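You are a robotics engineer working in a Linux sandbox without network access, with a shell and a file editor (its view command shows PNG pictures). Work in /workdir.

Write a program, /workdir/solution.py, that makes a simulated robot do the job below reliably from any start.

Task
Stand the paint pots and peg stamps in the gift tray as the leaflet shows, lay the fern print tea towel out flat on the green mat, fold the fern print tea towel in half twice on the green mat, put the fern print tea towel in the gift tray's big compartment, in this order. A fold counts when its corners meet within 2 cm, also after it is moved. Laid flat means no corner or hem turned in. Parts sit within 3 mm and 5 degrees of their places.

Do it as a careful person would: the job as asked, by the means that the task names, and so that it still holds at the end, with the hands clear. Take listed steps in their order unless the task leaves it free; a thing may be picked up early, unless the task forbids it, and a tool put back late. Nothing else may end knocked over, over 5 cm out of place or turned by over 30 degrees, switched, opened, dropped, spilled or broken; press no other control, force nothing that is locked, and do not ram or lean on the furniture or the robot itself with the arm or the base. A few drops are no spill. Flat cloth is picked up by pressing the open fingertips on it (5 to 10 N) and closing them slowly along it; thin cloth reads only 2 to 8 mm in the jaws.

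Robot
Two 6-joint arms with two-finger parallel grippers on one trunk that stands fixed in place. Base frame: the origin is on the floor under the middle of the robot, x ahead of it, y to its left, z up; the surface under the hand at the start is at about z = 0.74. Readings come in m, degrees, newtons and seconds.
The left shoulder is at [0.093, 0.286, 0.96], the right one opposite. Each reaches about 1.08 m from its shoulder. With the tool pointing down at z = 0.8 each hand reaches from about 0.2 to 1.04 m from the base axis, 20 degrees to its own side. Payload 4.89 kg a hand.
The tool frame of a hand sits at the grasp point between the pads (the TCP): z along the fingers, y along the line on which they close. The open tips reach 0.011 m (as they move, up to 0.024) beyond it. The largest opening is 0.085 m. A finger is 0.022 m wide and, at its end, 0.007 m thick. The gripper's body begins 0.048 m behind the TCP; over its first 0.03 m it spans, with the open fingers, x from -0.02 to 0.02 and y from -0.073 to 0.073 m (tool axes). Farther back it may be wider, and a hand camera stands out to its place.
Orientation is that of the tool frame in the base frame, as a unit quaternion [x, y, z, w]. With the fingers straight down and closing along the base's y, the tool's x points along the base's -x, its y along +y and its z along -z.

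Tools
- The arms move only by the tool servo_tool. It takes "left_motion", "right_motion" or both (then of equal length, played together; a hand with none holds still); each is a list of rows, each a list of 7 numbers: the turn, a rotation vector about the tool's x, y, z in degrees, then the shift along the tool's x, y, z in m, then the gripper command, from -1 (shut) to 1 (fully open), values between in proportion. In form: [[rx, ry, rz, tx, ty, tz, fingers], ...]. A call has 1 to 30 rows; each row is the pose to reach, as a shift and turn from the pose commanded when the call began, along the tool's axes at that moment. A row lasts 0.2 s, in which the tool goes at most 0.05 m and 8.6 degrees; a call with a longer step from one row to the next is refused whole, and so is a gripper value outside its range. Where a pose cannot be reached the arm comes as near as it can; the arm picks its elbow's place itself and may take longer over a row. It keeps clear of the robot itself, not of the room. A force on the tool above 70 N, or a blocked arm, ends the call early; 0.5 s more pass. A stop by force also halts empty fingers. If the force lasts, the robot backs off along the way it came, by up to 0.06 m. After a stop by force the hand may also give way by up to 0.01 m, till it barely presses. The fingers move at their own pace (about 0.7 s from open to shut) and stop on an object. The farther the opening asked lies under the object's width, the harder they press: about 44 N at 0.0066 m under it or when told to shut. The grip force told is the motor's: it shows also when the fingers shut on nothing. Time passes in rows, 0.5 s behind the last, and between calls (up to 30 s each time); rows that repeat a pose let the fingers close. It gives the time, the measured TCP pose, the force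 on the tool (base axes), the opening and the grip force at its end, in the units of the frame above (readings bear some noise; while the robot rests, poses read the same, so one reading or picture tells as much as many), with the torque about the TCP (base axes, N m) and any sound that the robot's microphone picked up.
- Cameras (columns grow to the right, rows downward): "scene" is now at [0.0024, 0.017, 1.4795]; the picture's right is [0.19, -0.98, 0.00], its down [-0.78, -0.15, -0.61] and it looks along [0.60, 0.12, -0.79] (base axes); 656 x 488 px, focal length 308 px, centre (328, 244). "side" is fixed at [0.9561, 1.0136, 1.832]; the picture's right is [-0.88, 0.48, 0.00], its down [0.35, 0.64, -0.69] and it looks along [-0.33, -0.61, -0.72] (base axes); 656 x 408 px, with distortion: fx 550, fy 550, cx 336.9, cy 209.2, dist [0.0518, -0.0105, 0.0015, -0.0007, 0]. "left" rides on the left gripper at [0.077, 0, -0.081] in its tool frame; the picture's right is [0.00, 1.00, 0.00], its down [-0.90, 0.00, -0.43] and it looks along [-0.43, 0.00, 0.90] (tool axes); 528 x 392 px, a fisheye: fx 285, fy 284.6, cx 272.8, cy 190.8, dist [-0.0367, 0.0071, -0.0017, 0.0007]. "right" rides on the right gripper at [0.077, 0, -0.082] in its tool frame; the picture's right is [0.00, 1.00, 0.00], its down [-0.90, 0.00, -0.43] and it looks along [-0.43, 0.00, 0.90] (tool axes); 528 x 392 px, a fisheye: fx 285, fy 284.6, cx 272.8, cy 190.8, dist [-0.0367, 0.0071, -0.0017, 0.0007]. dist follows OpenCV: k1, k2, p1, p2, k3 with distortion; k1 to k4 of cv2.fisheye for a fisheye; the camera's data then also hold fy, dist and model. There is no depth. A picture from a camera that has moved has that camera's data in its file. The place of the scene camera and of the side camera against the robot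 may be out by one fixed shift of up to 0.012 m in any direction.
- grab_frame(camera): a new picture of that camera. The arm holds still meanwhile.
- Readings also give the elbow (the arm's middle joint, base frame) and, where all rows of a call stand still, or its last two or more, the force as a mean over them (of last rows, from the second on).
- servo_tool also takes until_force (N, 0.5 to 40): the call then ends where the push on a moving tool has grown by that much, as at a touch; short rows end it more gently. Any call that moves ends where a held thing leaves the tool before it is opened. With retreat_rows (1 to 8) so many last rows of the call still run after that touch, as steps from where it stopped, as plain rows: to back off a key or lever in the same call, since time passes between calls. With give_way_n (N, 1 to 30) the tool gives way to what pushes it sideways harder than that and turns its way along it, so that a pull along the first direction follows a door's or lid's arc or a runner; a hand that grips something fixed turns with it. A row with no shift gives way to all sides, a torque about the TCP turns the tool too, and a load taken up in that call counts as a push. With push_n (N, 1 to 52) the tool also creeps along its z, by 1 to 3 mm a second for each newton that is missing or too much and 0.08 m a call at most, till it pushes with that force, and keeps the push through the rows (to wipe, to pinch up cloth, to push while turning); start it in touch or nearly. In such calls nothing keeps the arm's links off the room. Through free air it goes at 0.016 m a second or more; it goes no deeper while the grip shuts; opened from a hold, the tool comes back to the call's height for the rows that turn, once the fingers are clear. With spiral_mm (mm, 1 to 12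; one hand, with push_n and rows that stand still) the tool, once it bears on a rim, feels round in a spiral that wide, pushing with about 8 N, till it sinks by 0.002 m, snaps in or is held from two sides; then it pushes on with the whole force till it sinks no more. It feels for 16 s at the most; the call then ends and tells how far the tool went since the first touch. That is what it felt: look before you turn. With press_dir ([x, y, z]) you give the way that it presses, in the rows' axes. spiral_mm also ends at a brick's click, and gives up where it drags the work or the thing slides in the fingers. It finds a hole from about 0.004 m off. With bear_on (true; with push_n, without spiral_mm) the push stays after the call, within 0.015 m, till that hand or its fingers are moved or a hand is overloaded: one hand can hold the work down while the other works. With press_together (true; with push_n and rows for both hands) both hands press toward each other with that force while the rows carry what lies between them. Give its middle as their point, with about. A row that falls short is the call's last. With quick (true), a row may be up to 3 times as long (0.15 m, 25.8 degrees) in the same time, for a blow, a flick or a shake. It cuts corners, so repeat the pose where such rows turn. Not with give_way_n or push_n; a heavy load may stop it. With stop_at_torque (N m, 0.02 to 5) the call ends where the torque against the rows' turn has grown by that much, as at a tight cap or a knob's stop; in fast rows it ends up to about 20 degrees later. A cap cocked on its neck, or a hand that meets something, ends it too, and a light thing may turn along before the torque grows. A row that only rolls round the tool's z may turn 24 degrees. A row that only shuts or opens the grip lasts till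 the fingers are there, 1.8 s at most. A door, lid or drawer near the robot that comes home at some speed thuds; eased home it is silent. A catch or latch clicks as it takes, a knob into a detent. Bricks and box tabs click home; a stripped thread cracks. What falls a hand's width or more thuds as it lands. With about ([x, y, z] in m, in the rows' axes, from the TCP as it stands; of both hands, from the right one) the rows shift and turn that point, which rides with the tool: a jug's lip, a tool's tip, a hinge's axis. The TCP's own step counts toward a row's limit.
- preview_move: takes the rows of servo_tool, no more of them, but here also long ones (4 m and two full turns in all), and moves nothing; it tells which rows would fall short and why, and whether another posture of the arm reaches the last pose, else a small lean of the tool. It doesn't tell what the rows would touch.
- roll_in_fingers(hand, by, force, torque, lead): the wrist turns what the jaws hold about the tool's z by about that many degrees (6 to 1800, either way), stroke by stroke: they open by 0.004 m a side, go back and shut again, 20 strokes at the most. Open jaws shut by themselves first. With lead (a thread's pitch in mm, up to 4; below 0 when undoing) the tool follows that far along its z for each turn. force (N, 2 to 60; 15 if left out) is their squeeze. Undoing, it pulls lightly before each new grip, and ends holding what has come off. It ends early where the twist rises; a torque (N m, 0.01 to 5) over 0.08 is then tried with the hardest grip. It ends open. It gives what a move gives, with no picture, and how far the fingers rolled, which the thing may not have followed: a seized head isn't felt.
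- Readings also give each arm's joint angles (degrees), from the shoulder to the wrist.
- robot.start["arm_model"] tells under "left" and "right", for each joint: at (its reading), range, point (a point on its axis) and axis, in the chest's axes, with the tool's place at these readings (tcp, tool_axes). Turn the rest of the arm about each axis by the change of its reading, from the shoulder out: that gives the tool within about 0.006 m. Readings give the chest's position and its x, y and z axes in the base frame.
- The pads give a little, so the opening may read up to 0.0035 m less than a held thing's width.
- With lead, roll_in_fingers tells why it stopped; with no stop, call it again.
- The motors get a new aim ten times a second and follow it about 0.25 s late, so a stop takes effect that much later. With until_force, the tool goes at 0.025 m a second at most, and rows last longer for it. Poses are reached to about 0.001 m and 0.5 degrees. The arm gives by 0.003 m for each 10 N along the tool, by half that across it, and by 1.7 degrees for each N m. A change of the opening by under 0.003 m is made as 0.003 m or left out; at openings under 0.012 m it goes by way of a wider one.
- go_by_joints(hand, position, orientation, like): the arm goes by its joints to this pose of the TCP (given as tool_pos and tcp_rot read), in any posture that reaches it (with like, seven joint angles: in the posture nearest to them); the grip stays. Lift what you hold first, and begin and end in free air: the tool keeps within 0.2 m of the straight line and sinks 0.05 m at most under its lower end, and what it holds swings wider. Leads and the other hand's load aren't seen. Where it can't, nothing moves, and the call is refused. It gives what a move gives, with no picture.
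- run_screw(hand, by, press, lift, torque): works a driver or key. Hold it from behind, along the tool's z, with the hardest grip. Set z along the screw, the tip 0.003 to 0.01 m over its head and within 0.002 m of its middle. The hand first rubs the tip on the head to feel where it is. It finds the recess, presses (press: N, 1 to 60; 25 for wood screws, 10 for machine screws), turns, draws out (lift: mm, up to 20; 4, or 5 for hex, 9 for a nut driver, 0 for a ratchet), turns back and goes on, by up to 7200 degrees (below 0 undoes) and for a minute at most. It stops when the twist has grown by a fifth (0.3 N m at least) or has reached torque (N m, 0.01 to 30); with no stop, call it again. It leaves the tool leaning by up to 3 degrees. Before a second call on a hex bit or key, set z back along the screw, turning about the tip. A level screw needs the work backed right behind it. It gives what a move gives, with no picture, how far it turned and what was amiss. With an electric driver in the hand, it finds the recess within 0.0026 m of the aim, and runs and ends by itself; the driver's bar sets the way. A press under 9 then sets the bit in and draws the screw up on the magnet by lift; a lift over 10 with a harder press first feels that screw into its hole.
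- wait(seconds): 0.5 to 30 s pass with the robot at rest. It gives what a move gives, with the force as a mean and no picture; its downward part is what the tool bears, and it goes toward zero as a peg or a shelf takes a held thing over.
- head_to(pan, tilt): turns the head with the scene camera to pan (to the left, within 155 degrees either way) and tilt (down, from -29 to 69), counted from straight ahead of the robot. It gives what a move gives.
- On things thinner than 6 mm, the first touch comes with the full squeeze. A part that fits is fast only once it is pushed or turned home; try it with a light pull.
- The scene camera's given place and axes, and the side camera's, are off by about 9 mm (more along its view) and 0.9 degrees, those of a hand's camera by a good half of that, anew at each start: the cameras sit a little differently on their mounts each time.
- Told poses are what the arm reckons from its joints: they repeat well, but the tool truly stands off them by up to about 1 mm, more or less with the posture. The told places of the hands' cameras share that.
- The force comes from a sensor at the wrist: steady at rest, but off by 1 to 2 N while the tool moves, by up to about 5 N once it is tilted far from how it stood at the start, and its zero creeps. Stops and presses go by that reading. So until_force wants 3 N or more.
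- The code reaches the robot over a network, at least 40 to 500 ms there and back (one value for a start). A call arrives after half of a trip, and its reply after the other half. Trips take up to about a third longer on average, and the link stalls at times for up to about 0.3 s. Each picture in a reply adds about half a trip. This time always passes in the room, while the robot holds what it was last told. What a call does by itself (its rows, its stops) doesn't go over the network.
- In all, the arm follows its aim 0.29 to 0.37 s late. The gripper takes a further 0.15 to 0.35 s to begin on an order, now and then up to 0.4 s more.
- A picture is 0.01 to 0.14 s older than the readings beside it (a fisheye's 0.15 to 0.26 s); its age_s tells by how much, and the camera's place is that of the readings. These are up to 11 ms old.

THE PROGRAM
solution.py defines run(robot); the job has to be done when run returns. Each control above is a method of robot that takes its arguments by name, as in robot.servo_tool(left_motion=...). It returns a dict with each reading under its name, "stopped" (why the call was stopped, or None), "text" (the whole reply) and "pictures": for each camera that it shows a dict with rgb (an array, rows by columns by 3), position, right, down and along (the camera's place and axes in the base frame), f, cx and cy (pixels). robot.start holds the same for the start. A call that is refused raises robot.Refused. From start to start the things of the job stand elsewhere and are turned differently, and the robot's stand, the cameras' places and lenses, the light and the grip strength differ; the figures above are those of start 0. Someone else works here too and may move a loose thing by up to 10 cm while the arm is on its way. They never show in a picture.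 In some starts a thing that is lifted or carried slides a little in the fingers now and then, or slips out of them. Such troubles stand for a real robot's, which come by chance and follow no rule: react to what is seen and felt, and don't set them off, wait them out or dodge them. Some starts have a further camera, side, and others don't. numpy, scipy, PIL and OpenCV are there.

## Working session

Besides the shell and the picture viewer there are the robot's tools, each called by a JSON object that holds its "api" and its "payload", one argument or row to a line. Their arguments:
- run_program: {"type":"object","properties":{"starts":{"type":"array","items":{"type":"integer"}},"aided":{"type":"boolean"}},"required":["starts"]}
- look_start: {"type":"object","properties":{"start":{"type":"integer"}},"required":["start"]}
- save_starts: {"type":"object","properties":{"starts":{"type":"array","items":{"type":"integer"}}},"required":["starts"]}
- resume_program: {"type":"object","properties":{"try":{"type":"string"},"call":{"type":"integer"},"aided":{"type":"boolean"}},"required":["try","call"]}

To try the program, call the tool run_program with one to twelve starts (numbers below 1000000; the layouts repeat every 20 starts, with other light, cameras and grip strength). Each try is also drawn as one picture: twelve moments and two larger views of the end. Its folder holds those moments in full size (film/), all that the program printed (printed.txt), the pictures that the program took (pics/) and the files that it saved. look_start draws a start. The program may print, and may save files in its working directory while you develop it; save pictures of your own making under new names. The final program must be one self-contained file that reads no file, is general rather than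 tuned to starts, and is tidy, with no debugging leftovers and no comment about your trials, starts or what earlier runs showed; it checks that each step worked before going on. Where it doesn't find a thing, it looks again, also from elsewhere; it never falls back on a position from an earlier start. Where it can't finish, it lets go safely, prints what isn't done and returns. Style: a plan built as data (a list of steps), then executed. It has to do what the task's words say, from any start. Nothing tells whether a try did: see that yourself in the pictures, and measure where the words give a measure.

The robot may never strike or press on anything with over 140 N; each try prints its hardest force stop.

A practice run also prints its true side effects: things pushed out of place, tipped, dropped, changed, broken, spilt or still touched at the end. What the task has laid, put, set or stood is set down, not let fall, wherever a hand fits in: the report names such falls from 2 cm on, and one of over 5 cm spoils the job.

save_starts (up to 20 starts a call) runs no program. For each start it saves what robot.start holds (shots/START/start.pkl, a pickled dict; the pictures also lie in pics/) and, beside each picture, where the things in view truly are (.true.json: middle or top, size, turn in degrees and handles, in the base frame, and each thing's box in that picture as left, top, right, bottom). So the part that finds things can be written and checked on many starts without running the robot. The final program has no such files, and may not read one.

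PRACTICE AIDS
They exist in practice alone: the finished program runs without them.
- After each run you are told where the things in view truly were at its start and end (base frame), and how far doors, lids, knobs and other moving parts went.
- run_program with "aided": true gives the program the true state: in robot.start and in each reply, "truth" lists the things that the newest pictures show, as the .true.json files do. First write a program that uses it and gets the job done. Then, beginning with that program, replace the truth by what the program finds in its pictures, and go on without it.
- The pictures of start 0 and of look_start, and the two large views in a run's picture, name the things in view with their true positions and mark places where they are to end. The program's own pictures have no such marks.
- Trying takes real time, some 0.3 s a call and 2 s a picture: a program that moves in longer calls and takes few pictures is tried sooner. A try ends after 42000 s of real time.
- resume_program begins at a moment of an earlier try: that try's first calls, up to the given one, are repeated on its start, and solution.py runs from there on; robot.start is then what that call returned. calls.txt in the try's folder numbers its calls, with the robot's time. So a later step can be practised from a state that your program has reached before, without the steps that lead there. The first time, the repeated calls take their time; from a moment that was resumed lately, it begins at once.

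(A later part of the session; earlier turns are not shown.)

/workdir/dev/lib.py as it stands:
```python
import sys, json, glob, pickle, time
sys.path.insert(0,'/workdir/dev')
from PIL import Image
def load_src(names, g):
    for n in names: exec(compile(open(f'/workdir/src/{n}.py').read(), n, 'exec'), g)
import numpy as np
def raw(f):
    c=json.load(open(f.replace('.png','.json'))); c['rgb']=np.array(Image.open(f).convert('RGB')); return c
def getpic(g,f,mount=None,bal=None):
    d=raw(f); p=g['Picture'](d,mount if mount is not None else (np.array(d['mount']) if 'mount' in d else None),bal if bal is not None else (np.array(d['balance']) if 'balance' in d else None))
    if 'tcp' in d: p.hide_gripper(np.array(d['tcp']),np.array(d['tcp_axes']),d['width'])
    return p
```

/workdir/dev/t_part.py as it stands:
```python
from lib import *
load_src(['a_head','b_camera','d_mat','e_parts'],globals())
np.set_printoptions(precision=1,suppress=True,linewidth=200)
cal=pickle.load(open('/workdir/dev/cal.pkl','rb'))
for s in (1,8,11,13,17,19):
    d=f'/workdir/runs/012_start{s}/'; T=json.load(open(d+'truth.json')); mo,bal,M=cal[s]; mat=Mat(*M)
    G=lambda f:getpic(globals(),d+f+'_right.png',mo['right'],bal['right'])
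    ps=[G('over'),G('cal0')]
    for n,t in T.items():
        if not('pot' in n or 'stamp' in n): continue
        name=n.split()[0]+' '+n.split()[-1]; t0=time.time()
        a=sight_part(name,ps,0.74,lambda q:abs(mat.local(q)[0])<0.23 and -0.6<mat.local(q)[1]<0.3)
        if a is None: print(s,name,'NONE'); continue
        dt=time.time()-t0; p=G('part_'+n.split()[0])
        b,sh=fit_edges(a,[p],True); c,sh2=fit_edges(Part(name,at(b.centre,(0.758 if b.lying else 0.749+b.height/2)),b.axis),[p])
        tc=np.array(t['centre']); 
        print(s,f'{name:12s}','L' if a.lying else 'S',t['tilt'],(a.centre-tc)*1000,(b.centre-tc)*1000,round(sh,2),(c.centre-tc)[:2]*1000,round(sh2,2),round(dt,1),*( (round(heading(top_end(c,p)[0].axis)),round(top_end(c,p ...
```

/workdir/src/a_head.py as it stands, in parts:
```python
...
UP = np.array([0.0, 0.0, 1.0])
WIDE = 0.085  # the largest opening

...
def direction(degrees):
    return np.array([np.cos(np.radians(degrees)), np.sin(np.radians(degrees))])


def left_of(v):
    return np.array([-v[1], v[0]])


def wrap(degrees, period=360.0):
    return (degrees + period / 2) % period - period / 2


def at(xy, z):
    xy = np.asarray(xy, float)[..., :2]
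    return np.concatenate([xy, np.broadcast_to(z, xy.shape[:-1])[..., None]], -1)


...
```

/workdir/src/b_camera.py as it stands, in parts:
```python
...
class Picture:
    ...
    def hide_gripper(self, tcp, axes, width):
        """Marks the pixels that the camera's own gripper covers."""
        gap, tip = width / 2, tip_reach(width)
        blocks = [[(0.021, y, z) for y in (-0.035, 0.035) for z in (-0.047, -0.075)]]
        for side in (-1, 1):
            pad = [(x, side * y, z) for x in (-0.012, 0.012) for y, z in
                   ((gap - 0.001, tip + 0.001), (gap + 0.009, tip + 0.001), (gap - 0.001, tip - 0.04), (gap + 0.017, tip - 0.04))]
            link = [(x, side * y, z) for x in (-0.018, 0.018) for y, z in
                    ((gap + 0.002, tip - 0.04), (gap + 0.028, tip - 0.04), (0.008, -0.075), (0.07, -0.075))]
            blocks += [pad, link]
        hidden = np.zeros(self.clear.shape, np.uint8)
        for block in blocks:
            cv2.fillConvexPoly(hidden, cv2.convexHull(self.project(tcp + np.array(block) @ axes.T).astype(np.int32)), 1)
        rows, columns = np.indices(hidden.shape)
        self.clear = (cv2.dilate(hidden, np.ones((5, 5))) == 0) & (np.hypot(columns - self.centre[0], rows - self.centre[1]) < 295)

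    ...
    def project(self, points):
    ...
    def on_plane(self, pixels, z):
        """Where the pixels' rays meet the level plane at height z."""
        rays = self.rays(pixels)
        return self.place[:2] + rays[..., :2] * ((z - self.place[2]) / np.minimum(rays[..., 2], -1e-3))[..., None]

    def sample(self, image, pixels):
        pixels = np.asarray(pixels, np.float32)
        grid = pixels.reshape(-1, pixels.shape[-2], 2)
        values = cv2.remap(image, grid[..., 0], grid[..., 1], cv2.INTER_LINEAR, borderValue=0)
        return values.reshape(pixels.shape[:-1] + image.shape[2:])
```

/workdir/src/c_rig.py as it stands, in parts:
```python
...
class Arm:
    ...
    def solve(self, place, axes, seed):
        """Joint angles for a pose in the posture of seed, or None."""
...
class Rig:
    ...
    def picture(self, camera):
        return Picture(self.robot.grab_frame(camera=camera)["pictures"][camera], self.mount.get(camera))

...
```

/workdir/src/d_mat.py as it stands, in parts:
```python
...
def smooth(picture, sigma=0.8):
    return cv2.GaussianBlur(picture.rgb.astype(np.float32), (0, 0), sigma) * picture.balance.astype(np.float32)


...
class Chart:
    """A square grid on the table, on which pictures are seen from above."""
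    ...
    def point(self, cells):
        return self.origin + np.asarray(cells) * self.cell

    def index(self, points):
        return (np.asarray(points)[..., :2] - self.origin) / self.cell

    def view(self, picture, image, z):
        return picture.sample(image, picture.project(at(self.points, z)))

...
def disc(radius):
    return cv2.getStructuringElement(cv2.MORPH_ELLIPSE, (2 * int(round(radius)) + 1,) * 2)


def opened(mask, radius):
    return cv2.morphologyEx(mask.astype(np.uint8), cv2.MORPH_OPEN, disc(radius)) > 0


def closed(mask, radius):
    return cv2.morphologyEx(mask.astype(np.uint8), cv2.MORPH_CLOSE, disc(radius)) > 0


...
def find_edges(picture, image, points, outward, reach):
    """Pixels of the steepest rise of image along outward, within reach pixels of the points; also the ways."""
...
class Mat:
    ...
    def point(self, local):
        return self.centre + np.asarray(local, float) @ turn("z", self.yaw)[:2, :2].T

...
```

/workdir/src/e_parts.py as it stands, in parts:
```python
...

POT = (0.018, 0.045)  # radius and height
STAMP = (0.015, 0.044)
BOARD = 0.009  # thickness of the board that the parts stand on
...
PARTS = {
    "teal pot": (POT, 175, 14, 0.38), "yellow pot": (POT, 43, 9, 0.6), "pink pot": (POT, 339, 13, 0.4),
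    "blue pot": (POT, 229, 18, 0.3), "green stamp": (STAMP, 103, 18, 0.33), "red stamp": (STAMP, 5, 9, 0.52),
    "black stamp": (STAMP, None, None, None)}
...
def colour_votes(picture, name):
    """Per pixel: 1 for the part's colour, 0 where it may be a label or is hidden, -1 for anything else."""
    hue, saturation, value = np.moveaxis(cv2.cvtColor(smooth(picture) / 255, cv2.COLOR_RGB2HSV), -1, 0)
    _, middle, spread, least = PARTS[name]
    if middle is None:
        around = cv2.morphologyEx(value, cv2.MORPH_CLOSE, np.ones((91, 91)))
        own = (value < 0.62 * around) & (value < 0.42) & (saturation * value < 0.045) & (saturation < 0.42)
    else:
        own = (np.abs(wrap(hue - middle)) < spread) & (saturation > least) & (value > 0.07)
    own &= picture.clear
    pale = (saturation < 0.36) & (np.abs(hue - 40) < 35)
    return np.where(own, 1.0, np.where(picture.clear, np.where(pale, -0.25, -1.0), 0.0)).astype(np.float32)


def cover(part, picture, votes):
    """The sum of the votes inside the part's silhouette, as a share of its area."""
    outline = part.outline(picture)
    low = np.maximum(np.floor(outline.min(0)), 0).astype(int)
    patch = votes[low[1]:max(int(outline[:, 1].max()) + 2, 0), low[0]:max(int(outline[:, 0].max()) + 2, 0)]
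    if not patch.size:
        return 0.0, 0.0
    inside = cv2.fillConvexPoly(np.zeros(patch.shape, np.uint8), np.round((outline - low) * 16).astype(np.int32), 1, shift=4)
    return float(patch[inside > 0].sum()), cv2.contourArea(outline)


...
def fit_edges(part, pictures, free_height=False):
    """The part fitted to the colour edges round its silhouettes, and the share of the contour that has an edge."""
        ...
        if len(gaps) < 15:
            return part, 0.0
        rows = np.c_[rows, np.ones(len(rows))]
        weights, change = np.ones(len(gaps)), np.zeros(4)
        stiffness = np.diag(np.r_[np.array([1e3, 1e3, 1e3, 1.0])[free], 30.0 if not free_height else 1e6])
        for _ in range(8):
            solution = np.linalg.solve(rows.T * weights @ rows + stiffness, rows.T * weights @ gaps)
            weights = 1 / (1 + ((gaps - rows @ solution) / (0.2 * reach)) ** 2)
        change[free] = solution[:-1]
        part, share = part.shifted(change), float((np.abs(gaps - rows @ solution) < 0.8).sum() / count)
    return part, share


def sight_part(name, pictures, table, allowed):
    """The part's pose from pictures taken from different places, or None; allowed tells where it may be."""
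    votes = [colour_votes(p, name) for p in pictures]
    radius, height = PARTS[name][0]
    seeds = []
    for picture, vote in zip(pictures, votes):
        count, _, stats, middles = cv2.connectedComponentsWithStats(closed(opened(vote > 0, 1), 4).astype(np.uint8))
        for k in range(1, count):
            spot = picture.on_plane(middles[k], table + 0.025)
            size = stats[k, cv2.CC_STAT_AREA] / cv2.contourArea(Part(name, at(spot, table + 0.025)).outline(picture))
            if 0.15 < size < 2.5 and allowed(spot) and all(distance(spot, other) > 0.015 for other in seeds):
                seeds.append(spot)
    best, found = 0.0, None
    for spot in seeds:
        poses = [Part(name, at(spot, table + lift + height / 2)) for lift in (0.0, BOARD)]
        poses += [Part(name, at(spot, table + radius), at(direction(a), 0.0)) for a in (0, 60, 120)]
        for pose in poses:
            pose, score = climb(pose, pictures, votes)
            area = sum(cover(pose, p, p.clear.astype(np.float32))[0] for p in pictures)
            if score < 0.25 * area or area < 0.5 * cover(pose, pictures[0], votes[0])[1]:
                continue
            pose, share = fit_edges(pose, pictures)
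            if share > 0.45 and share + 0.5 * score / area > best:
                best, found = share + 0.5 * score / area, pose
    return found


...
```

View /workdir/dev/m.png

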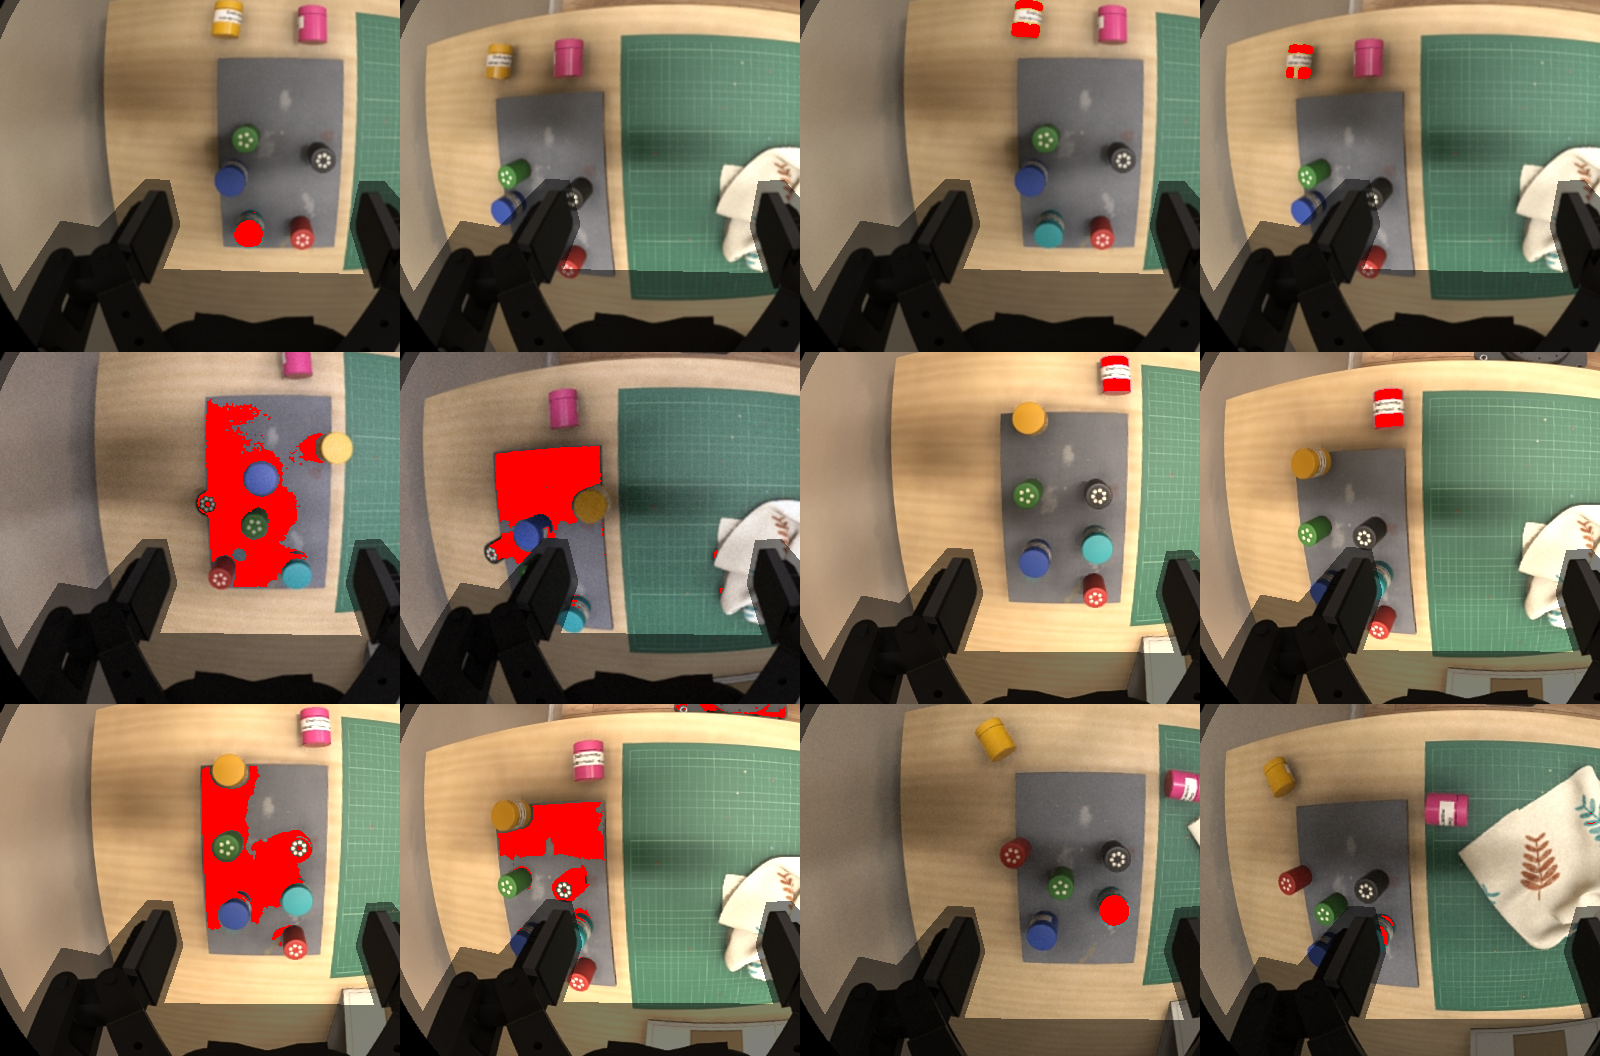

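```bash
cd /workdir; python - <<'E'
p='/workdir/src/b_camera.py'; s=open(p).read()
s=s.replace("blocks = [[(0.021, y, z) for y in (-0.035, 0.035) for z in (-0.047, -0.075)]]","blocks = [[(0.02, y, z) for y in (-0.014, 0.014) for z in (-0.048, -0.075)]]")
open(p,'w').write(s)
p='/workdir/src/e_parts.py'; s=open(p).read()
a=s.index("    if middle is None:"); b=s.index("def cover(")
s=s[:a]+'''    if middle is None:
        span = picture.focal[0] / (picture.place[2] - TABLE - 0.04)
        around = cv2.morphologyEx(value, cv2.MORPH_CLOSE, np.ones((int(0.04 * span) | 1,) * 2))
        dots = value > 0.04 + 1.4 * cv2.morphologyEx(value, cv2.MORPH_OPEN, disc(0.0035 * span))
        face = cv2.dilate(opened(closed(dots, 0.006 * span), 0.005 * span).astype(np.uint8), disc(0.004 * span)) > 0
        own = ((value < 0.7 * around) & (value < 0.42) | face) & (saturation * (value + 0.1) < 0.085 + 0.15 * dots)
    else:
        own = (np.abs(wrap(hue - middle)) < spread) & (saturation > least) & (value > 0.07)
        if name == "yellow pot":  # its lid may glare till it is no deeper in colour than the wood, but brighter
            own |= (np.abs(hue - 45) < 7) & (saturation > 0.38) & (value > 1.25 * np.median(value[picture.clear]) + 0.1)
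    own &= picture.clear
    pale = (saturation < 0.2) | (saturation < 0.36) & (np.abs(hue - 40) < 35)
    return np.where(own, 1.0, np.where(picture.clear, np.where(pale, -0.15, -0.8), 0.0)).astype(np.float32)


'''+s[b:]
s=s.replace("if 0.15 < size < 2.5","if 0.08 < size < 2.5").replace("score < 0.25 * area","score < 0.12 * area")
s=s.replace("def sight_part(name, pictures, table, allowed)","def sight_part(name, pictures, allowed)").replace("table +","TABLE +")
s=s.replace("        change[free] = solution[:-1]\n","        change[free] = solution[:-1]; fit_edges.bias = solution[-1]\n")
open(p,'w').write(s)
p='/workdir/src/a_head.py'; s=open(p).read()
s=s.replace("WIDE = 0.085","TABLE = 0.74  # height of the table top\nWIDE = 0.085")
open(p,'w').write(s)
E
sed -i 's/sight_part(name,ps,0.74,/sight_part(name,ps,/; s/round(dt,1),/round(fit_edges.bias,2),round(dt,1),/' dev/t_part.py; python dev/t_part.py
```

```text
1 teal pot     S 0 [ 5.5 -1.9 -8.5] [ 2.  -1.5 -2.3] 0.71 [ 0.3 -1.5] 0.71 -0.11 0.1
1 yellow pot   L 90 [ 1.4 -1.6  0. ] [ 2.8 -1.1 -5.1] 0.84 [ 0.7 -1.2] 0.52 -0.16 0.2 174 0.13
1 pink pot     L 90 [ 0.8 -1.5  0. ] [ 2.4 -1.5 -3.9] 0.88 [ 1.  -1.5] 0.75 -0.17 0.1 -180 0.11
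1 blue pot     S 0 [ 1.3 -1.   0.5] [ 2.1 -1.1 -2.5] 0.77 [ 0.3 -1.2] 0.71 -0.11 0.1
1 green stamp  S 0 [ 1.1 -0.8  0. ] [ 1.5 -1.4 -2.1] 0.91 [ 0.4 -1.4] 0.91 -0.12 0.1
1 red stamp    S 0 [ 1.1 -1.1  0. ] [ 3.  -1.2 -3.7] 0.93 [ 0.9 -1.2] 0.84 -0.19 0.1
1 black stamp  S 0 [ 1.1 -1.2  0. ] [ 3.  -1.4 -4.6] 0.84 [ 0.4 -1.4] 0.64 -0.21 0.4
8 teal pot     S 0 [ 0.1 -0.8  0.5] [ 1.  -0.6 -2.5] 0.7 [-0.3 -0.8] 0.66 -0.1 0.1
8 yellow pot   L 90 [ 0.8 -0.   0. ] [ 1.4 -0.4 -2.9] 0.8 [-0.  -0.4] 0.73 -0.14 0.1 -93 0.28
8 pink pot     L 90 [ 0.8 -1.1  0. ] [ 1.8 -1.  -3.7] 0.89 [ 0.4 -1.1] 0.66 -0.15 0.1 178 0.18
8 blue pot     S 0 [ 0.4 -0.9  0.5] [ 1.4 -0.7 -2.6] 0.79 [-0.6 -0.7] 0.68 -0.18 0.1
8 green stamp  S 0 [ 0.2 -0.6  0. ] [ 1.2 -0.9 -3.1] 0.89 [-0.6 -1.1] 0.84 -0.19 0.1
8 red stamp    S 0 [ 0.1 -0.9  0. ] [ 1.8 -0.6 -3.8] 0.91 [-0.6 -0.7] 0.75 -0.2 0.1
8 black stamp  S 0 [ 0.3 -0.8  0. ] [ 1.6 -0.7 -4.1] 0.8 [-0.7 -0.9] 0.7 -0.2 0.5
11 teal pot     S 0 [-0.4 -0.8  0.5] [ 0.2 -0.5 -2.4] 0.8 [-1.6 -0.4] 0.7 -0.15 0.1
11 yellow pot   S 0 [-0.7 -0.4  0.5] [ 0.9 -0.7 -2.7] 0.89 [-1.2 -0.6] 0.75 -0.15 0.2
11 pink pot     L 90 [-0.4 -0.   0. ] [ 0.9 -0.  -3.9] 0.73 [-0.7  0. ] 0.64 -0.14 0.1 -176 0.07
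11 blue pot     S 0 [-0.2 -1.   0.5] [-0.  -0.5 -1.5] 0.73 [-1.2 -0.6] 0.7 -0.09 0.1
11 green stamp  S 0 [ 2.  -0.9 -9. ] [ 0.9 -0.7 -3.5] 0.8 [-0.8 -0.8] 0.66 -0.14 0.1
11 red stamp    S 0 [ 4.  -2.4 -9. ] [ 1.  -0.7 -3.6] 0.93 [-1.1 -0.7] 0.77 -0.15 0.1
11 black stamp  S 0 [-0.6 -0.7  0. ] [ 1.4 -0.6 -4.3] 0.8 [-1.  -0.7] 0.7 -0.21 0.4
13 teal pot     S 0 [-0.3  0.3  0.5] [ 1.7  0.4 -2.2] 0.8 [0.4 0.3] 0.75 -0.1 0.1
13 yellow pot   S 0 [-0.1  0.6  0.5] [ 1.4  0.1 -1.8] 0.88 [-0.1  0.1] 0.79 -0.13 0.1
13 pink pot     L 90 [-0.   0.5  0. ] [ 1.3  0.6 -4.8] 0.84 [-0.4  0.5] 0.61 -0.16 0.2 -177 0.23
13 blue pot     S 0 [-0.2  0.5  0.5] [ 1.6  0.6 -2.7] 0.8 [-0.5  0.5] 0.66 -0.16 0.1
13 green stamp  S 0 [-0.1  1.   0. ] [ 1.5  0.4 -3.2] 0.95 [-0.4  0.3] 0.91 -0.2 0.1
13 red stamp    S 0 [-0.2  0.4  0. ] [ 2.5  0.4 -3.8] 0.91 [0.4 0.3] 0.82 -0.2 0.1
13 black stamp  S 0 [-0.2  0.9  0. ] [ 2.6  0.4 -4.5] 0.8 [0.4 0.2] 0.7 -0.16 0.7
17 teal pot     S 0 [ 0.1 -0.5  0.5] [ 1.3  0.2 -2.5] 0.8 [-0.8  0.2] 0.66 -0.17 0.1
17 yellow pot   L 90 [-0.1  0.6  0. ] [ 2.  -0.1 -5. ] 0.89 [-1.  -0.2] 0.59 -0.22 0.1 -150 0.17
17 pink pot     L 90 [ 0.5 -0.5  0. ] [ 0.3 -0.9 -0.2] 0.8 [ 0.1 -0.9] 0.85 -0.0 0.1 85 0.08
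17 blue pot     S 0 [ 4.6 -1.5 -8.5] [ 1.6  0.  -3.2] 0.73 [-0.9 -0.1] 0.54 -0.15 0.1
17 green stamp  S 0 [-0.1 -0.1  0. ] [ 1.6  0.2 -4. ] 0.88 [-1.   0.2] 0.71 -0.18 0.1
17 red stamp    S 0 [-0.4  0.2  0. ] [ 1.9  0.4 -3.9] 0.89 [-0.5  0.3] 0.77 -0.25 0.2
17 black stamp  S 0 [ 0.1 -0.1  0. ] [ 2.2  0.  -4.3] 0.84 [-0.1 -0.2] 0.62 -0.16 0.4
19 teal pot     S 0 [-1.2  0.2  0.5] [-0.2  0.1 -1.6] 0.7 [-1.4 -0. ] 0.64 -0.09 0.1
19 yellow pot   S 0 [-1.2  0.4  0.5] [-0.3  0.1 -1.7] 0.86 [-1.4  0.1] 0.8 -0.12 0.1
19 pink pot     S 0 [-1.   0.5  0.5] [ 0.2  0.3 -2.6] 0.86 [-1.5  0.3] 0.8 -0.21 0.1
19 blue pot     S 0 [-1.5  0.   0.5] [ 0.3  0.1 -2.9] 0.68 [-2.1 -0.1] 0.62 -0.06 0.1
19 green stamp  S 0 [-1.5  0.5  0. ] [-0.3  0.3 -3. ] 0.89 [-1.9  0.2] 0.86 -0.17 0.1
19 red stamp    S 0 [-1.  0.  0.] [ 0.3  0.1 -4.3] 0.96 [-2. -0.] 0.73 -0.21 0.1
19 black stamp  S 0 [-1.5  1.   0. ] [ 0.9 -0.  -4.4] 0.77 [-1.1 -0.3] 0.64 -0.1 1.1
```

```bash
cd /workdir; sed -i 's/^POT = (0.018, 0.045)/POT = (0.0177, 0.0448)/; s/^STAMP = (0.015, 0.044)/STAMP = (0.0146, 0.0438)/; s/; fit_edges.bias = solution\[-1\]//' src/e_parts.py; sed -i 's/round(fit_edges.bias,2),//' dev/t_part.py; python dev/t_part.py | cut -c1-110 | awk 'NR%3==0 || /NONE/'
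cat > src/f_tray.py <<'E'
# ---------------------------------------------------------------- finding the tray

INSERT_TOP = TABLE + 0.02
TRAY_FLOOR = TABLE + 0.006
TRAY_RIM = TABLE + 0.028
TRAY_HALF = np.array([0.13, 0.16])
COMPARTMENT = np.array([0.0, -0.06])
PLAY = 0.001  # by how much a hole's radius exceeds its part's

# the leaflet's plan: each part's hole in the tray's axes, seen from above with the insert at the top
HOLES = {
    "teal pot": (-0.09, 0.124), "yellow pot": (-0.03, 0.124), "pink pot": (0.03, 0.124), "blue pot": (0.09, 0.124),
    "green stamp": (-0.06, 0.064), "red stamp": (0.0, 0.064), "black stamp": (0.06, 0.064)}


class Tray(Mat):
    """The gift tray; its own y axis points from the big compartment to the insert."""

    def __init__(self, centre, yaw):
        super().__init__(centre, yaw, TRAY_HALF, TRAY_RIM)

    def hole(self, name):
        return self.point(HOLES[name])


def sight_tray(pictures, around):
    """The tray, roughly, from the pattern of its brown insert, or None."""
    chart = Chart(around, 0.42, 0.004)
    brown, seen = 0.0, 0.0
    for picture in pictures:
        red, green, blue = np.moveaxis(chart.view(picture, smooth(picture), INSERT_TOP), -1, 0)
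        clear = chart.view(picture, picture.clear.astype(np.float32), INSERT_TOP)
        brown = brown + clear * np.clip((red / (green + 1) - 1.18) / 0.14, 0, 1) * (blue < green) * (red < 1.8 * green)
        seen = seen + clear
    brown = np.where(seen > 0.5, brown / np.maximum(seen, 0.5), 0.3).astype(np.float32)
    patch = Chart([0, 0], 0.17, chart.cell)
    best, found = 0.62, None
    for yaw in range(0, 360, 4):
        local = Tray([0, 0], yaw).local(patch.points)
        inside = (np.abs(local) < [0.125, 0.06]).all(-1)
        solid = inside.copy()
        for name, hole in HOLES.items():
            solid &= np.linalg.norm(local + [0, 0.095] - hole, axis=-1) > PARTS[name][0][0]
        around = (np.abs(local - [0, -0.02]) < [0.133, 0.088]).all(-1) & ~solid
        pattern = (solid / solid.sum() - 0.5 * (around & inside) / (around & inside).sum()
                   - 0.5 * (around & ~inside) / (around & ~inside).sum())
        _, score, _, corner = cv2.minMaxLoc(cv2.matchTemplate(brown, pattern.astype(np.float32), cv2.TM_CCORR))
        if score > best * 0.7 and (found is None or score > top):
            top, found = score, Tray(chart.point(corner) + 0.17 - Tray([0, 0], yaw).point([0, 0.095]), yaw)
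    return found


def fit_tray(tray, picture, empty):
    """The tray fitted to the rims of the empty holes, and for each of those the share of its rim that fits."""
    image = np.ascontiguousarray(smooth(picture, 0.6)[..., 1])
    spokes = np.array([direction(a) for a in range(0, 360, 6)])
    shares = dict.fromkeys(empty, 0.0)
    for reach in (7, 4, 2, 2):
        rows, gaps, names = [], [], []
        for name in empty:
            centre, radius = tray.hole(name), PARTS[name][0][0] + PLAY
            rim = at(centre + radius * spokes, INSERT_TOP)
            beyond = np.linalg.norm(picture.on_plane(picture.project(rim), TRAY_FLOOR) - centre, axis=1) - radius
            floor = at(centre + (radius - 0.0003) * spokes, TRAY_FLOOR + 0.0005)
            for points, keep, sign in ((rim, beyond < -0.001, -1), (floor, beyond > 0.001, -1), (rim, beyond > 0.003, 1)):
                keep = keep & (picture.sample(picture.clear.astype(np.float32), picture.project(points)) > 0.99)
                if keep.any() and (sign < 0 or reach < 4):
                    pixels, _, rise = find_edges(picture, sign * image, points[keep], at(spokes[keep], 0.0), reach)
                    offset = picture.on_plane(pixels, points[0, 2]) - points[keep, :2]
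                    good = rise > 4 + 0.06 * picture.sample(image, pixels)
                    gaps.append((offset * spokes[keep]).sum(1)[good] * 1000)
                    rows.append(np.c_[spokes[keep], spokes[keep] @ left_of(centre - tray.centre), np.full(keep.sum(), sign * 0.001)][good] * 1000)
                    names += [name if sign < 0 else ""] * good.sum()
        if len(names) < 20:
            return tray, dict.fromkeys(empty, 0.0)
        rows, gaps = np.concatenate(rows), np.concatenate(gaps)
        weights = np.ones(len(gaps))
        for _ in range(10):
            change = np.linalg.solve(rows.T * weights @ rows + np.diag([1e3, 1e3, 2e3, 10]), rows.T * weights @ gaps)
            weights = 1 / (1 + ((gaps - rows @ change) / (0.12 * reach)) ** 2)
        tray = Tray(tray.centre + change[:2], tray.yaw + np.degrees(change[2]))
        fits = np.abs(gaps - rows @ change) < 0.6
        shares = {name: float((fits & (np.array(names) == name)).sum() / len(spokes)) for name in empty}
    return tray, shares


E
cat > dev/t_tray.py <<'E'
from lib import *
load_src(['a_head','b_camera','d_mat','e_parts','f_tray'],globals())
np.set_printoptions(precision=1,suppress=True,linewidth=200)
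cal=pickle.load(open('/workdir/dev/cal.pkl','rb'))
for s in (1,8,11,13,17,19):
    d=f'/workdir/runs/012_start{s}/'; T=json.load(open(d+'truth.json')); mo,bal,M=cal[s]; mat=Mat(*M)
    G=lambda f:getpic(globals(),d+f+'_left.png',mo['left'],bal['left'])
    t0=time.time(); tr=sight_tray([G('survey'),G('cal0')],mat.point([0,0.44])); t=T['gift tray']; c=np.array(t['centre'][:2])
    if tr is None: print(s,'NONE'); continue
    print(s,(tr.centre-c)*1000,wrap(tr.yaw-t['yaw']),round(time.time()-t0,1))
    for f in ('over','holes0','holes1','holes2'):
        tr,sh=fit_tray(tr,G(f),list(HOLES)); one,s1=fit_tray(Tray(tr.centre+0.002,tr.yaw),G(f),['black stamp'])
        print('   ',f,(tr.centre-c)*1000,round(wrap(tr.yaw-t['yaw']),1),(tr.hole('red stamp')-c)*1000,np.array(list(sh.values())),(one.hole('black stamp')-tr.hole('black stamp'))*1000)
E
python dev/t_tray.py
```

```text
1 pink pot     L 90 [ 0.7 -1.5 -0.3] [ 1.5 -1.4 -1.7] 0.89 [ 0.8 -1.4] 0.84 0.1 -180 0.11
1 red stamp    S 0 [ 1.2 -1.1 -0.1] [ 1.2 -1.1 -0.2] 0.89 [ 1.1 -1.1] 0.89 0.1
8 yellow pot   L 90 [ 0.6 -0.2 -0.3] [ 1.1 -0.4 -1.7] 0.85 [ 0.2 -0.4] 0.74 0.1 -93 0.27
8 green stamp  S 0 [ 0.2 -0.6 -0.1] [-0.5 -1.   0.2] 0.88 [-0.4 -1. ] 0.89 0.1
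11 teal pot     S 0 [-0.3 -0.6  0.4] [-1.  -0.5 -0.1] 0.79 [-1.3 -0.5] 0.79 0.1
11 blue pot     S 0 [-0.2 -0.9  0.4] [-1.2 -0.4  0.7] 0.73 [-1.  -0.4] 0.73 0.1
11 black stamp  S 0 [-0.5 -0.8 -0.1] [-0.6 -0.5 -0.5] 0.84 [-0.8 -0.5] 0.82 0.4
13 pink pot     L 90 [-0.1  0.5 -0.3] [ 0.5  0.6 -2.9] 0.84 [-0.7  0.6] 0.73 0.2 -177 0.22
13 red stamp    S 0 [-0.2  0.5 -0.1] [ 0.8  0.5 -0.6] 0.89 [0.5 0.4] 0.93 0.1
17 yellow pot   L 90 [-0.2  0.4 -0.3] [ 1.1 -0.1 -3.2] 0.91 [-0.4 -0.1] 0.82 0.1 -149 0.15
17 green stamp  S 0 [-0.1 -0.  -0.1] [-0.4  0.2 -0.4] 0.88 [-0.6  0.2] 0.86 0.1
19 teal pot     S 0 [-1.2  0.   0.4] [-1.3  0.1  0.5] 0.71 [-1.3  0.1] 0.71 0.1
19 blue pot     S 0 [-1.3  0.   0.4] [-0.8  0.1 -0.8] 0.66 [-1.5  0.1] 0.68 0.1
19 black stamp  S 0 [-1.8  1.2 -0.1] [-0.9  0.1 -1.1] 0.75 [-1.4  0. ] 0.75 1.1
1 [-2.6  1.5] -2.0 0.2
    over [ 0.1 -0.3] -0.3 [63.5  8.2] [0.7 0.6 0.6 0.7 0.6 0.8 0.7] [0.1 0.1]
    holes0 [ 0.6 -0.1] -0.3 [64.1  8.4] [0.8 0.7 0.7 0.8 0.7 0.8 0.8] [0.1 0.1]
    holes1 [0.5 0.1] -0.3 [63.9  8.7] [0.5 0.7 0.7 0.8 0.7 0.8 0.7] [0.2 0.2]
    holes2 [ 0.3 -0.2] -0.4 [63.8  8.3] [0.8 0.8 0.8 0.7 0.6 0.8 0.8] [ 0.  -0.1]
8 [-1.7  0.4] 1.0 0.2
    over [-0.2 -0.3] 0.5 [-64.1   2.5] [0.8 0.8 0.7 0.8 0.8 0.  0.7] [0. 0.]
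    holes0 [-0.3 -0.2] 0.5 [-64.3   2.5] [0.8 0.7 0.6 0.7 0.8 0.8 0.8] [-0.1 -0.1]
    holes1 [-0.6 -0.2] 0.6 [-64.6   2.5] [0.8 0.8 0.7 0.6 0.8 0.8 0.7] [-0.1 -0.3]
    holes2 [-0.1 -0.1] 0.4 [-64.1   2.7] [0.7 0.8 0.8 0.8 0.7 0.8 0.8] [-0. -0.]
11 [-3.1 -2.4] 2.0 0.2
    over [0.2 0.4] -0.2 [64.2  0.1] [0.8 0.6 0.7 0.8 0.7 0.7 0.8] [ 0.1 -0.2]
    holes0 [-0.1  0.6] -0.2 [63.9  0.4] [0.7 0.8 0.8 0.7 0.6 0.7 0.8] [-0.  -0.2]
    holes1 [-0.2  0.7] -0.3 [63.8  0.4] [0.7 0.7 0.8 0.8 0.8 0.9 0.7] [ 0.1 -0.2]
    holes2 [0.4 0.6] -0.3 [64.4  0.3] [0.8 0.8 0.8 0.7 0.6 0.9 0.8] [-0.2 -0.3]
13 [-3.3  0.1] 2.0 0.2
    over [-0.2  0.3] -0.2 [  1.8 -63.6] [0.6 0.8 0.8 0.9 0.9 0.8 0.7] [-0.1 -0.2]
    holes0 [-0.5  0.3] -0.3 [  1.4 -63.7] [0.7 0.8 0.5 0.5 0.7 0.8 0.7] [0.1 0. ]
    holes1 [-0.3  0.4] -0.2 [  1.7 -63.6] [0.7 0.8 0.8 0.7 0.8 0.7 0.7] [-0.1  0. ]
    holes2 [-0.5  0.6] -0.1 [  1.6 -63.3] [0.2 0.8 0.9 0.9 0.8 0.7 0.6] [ 0.2 -0.2]
17 [-0.7 -3.1] -1.0 0.2
    over [ 1.4 -0.3] 0.3 [-61.3 -12.9] [0.8 0.7 0.7 0.8 0.7 0.3 0.5] [-0.2 -0.2]
    holes0 [ 0.6 -0.3] 0.3 [-62.1 -12.9] [0.8 0.8 0.6 0.7 0.7 0.7 0.8] [-0.  -0.3]
    holes1 [ 0.7 -0.1] 0.4 [-62.1 -12.8] [0.7 0.7 0.7 0.5 0.8 0.8 0.6] [-0.1 -0.6]
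    holes2 [ 0.9 -0.4] 0.3 [-61.8 -12.9] [0.5 0.8 0.8 0.5 0.7 0.8 0.7] [ 0.  -0.2]
19 [-0.4 -2.2] -1.0 0.2
    over [-0.2  0.2] -0.5 [-64.1   1.9] [0.8 0.7 0.7 0.8 0.7 0.1 0.6] [ 0.2 -0.2]
    holes0 [-0.2  0.1] -0.5 [-64.2   1.8] [0.9 0.8 0.8 0.8 0.7 0.8 0.7] [-0. -0.]
    holes1 [-0.4 -0. ] -0.6 [-64.4   1.7] [0.8 0.8 0.7 0.7 0.8 0.7 0.7] [0.1 0.1]
    holes2 [0.2 0.3] -0.5 [-63.8   2. ] [0.7 0.8 0.8 0.8 0.7 0.8 0.8] [-0.   0.1]
```

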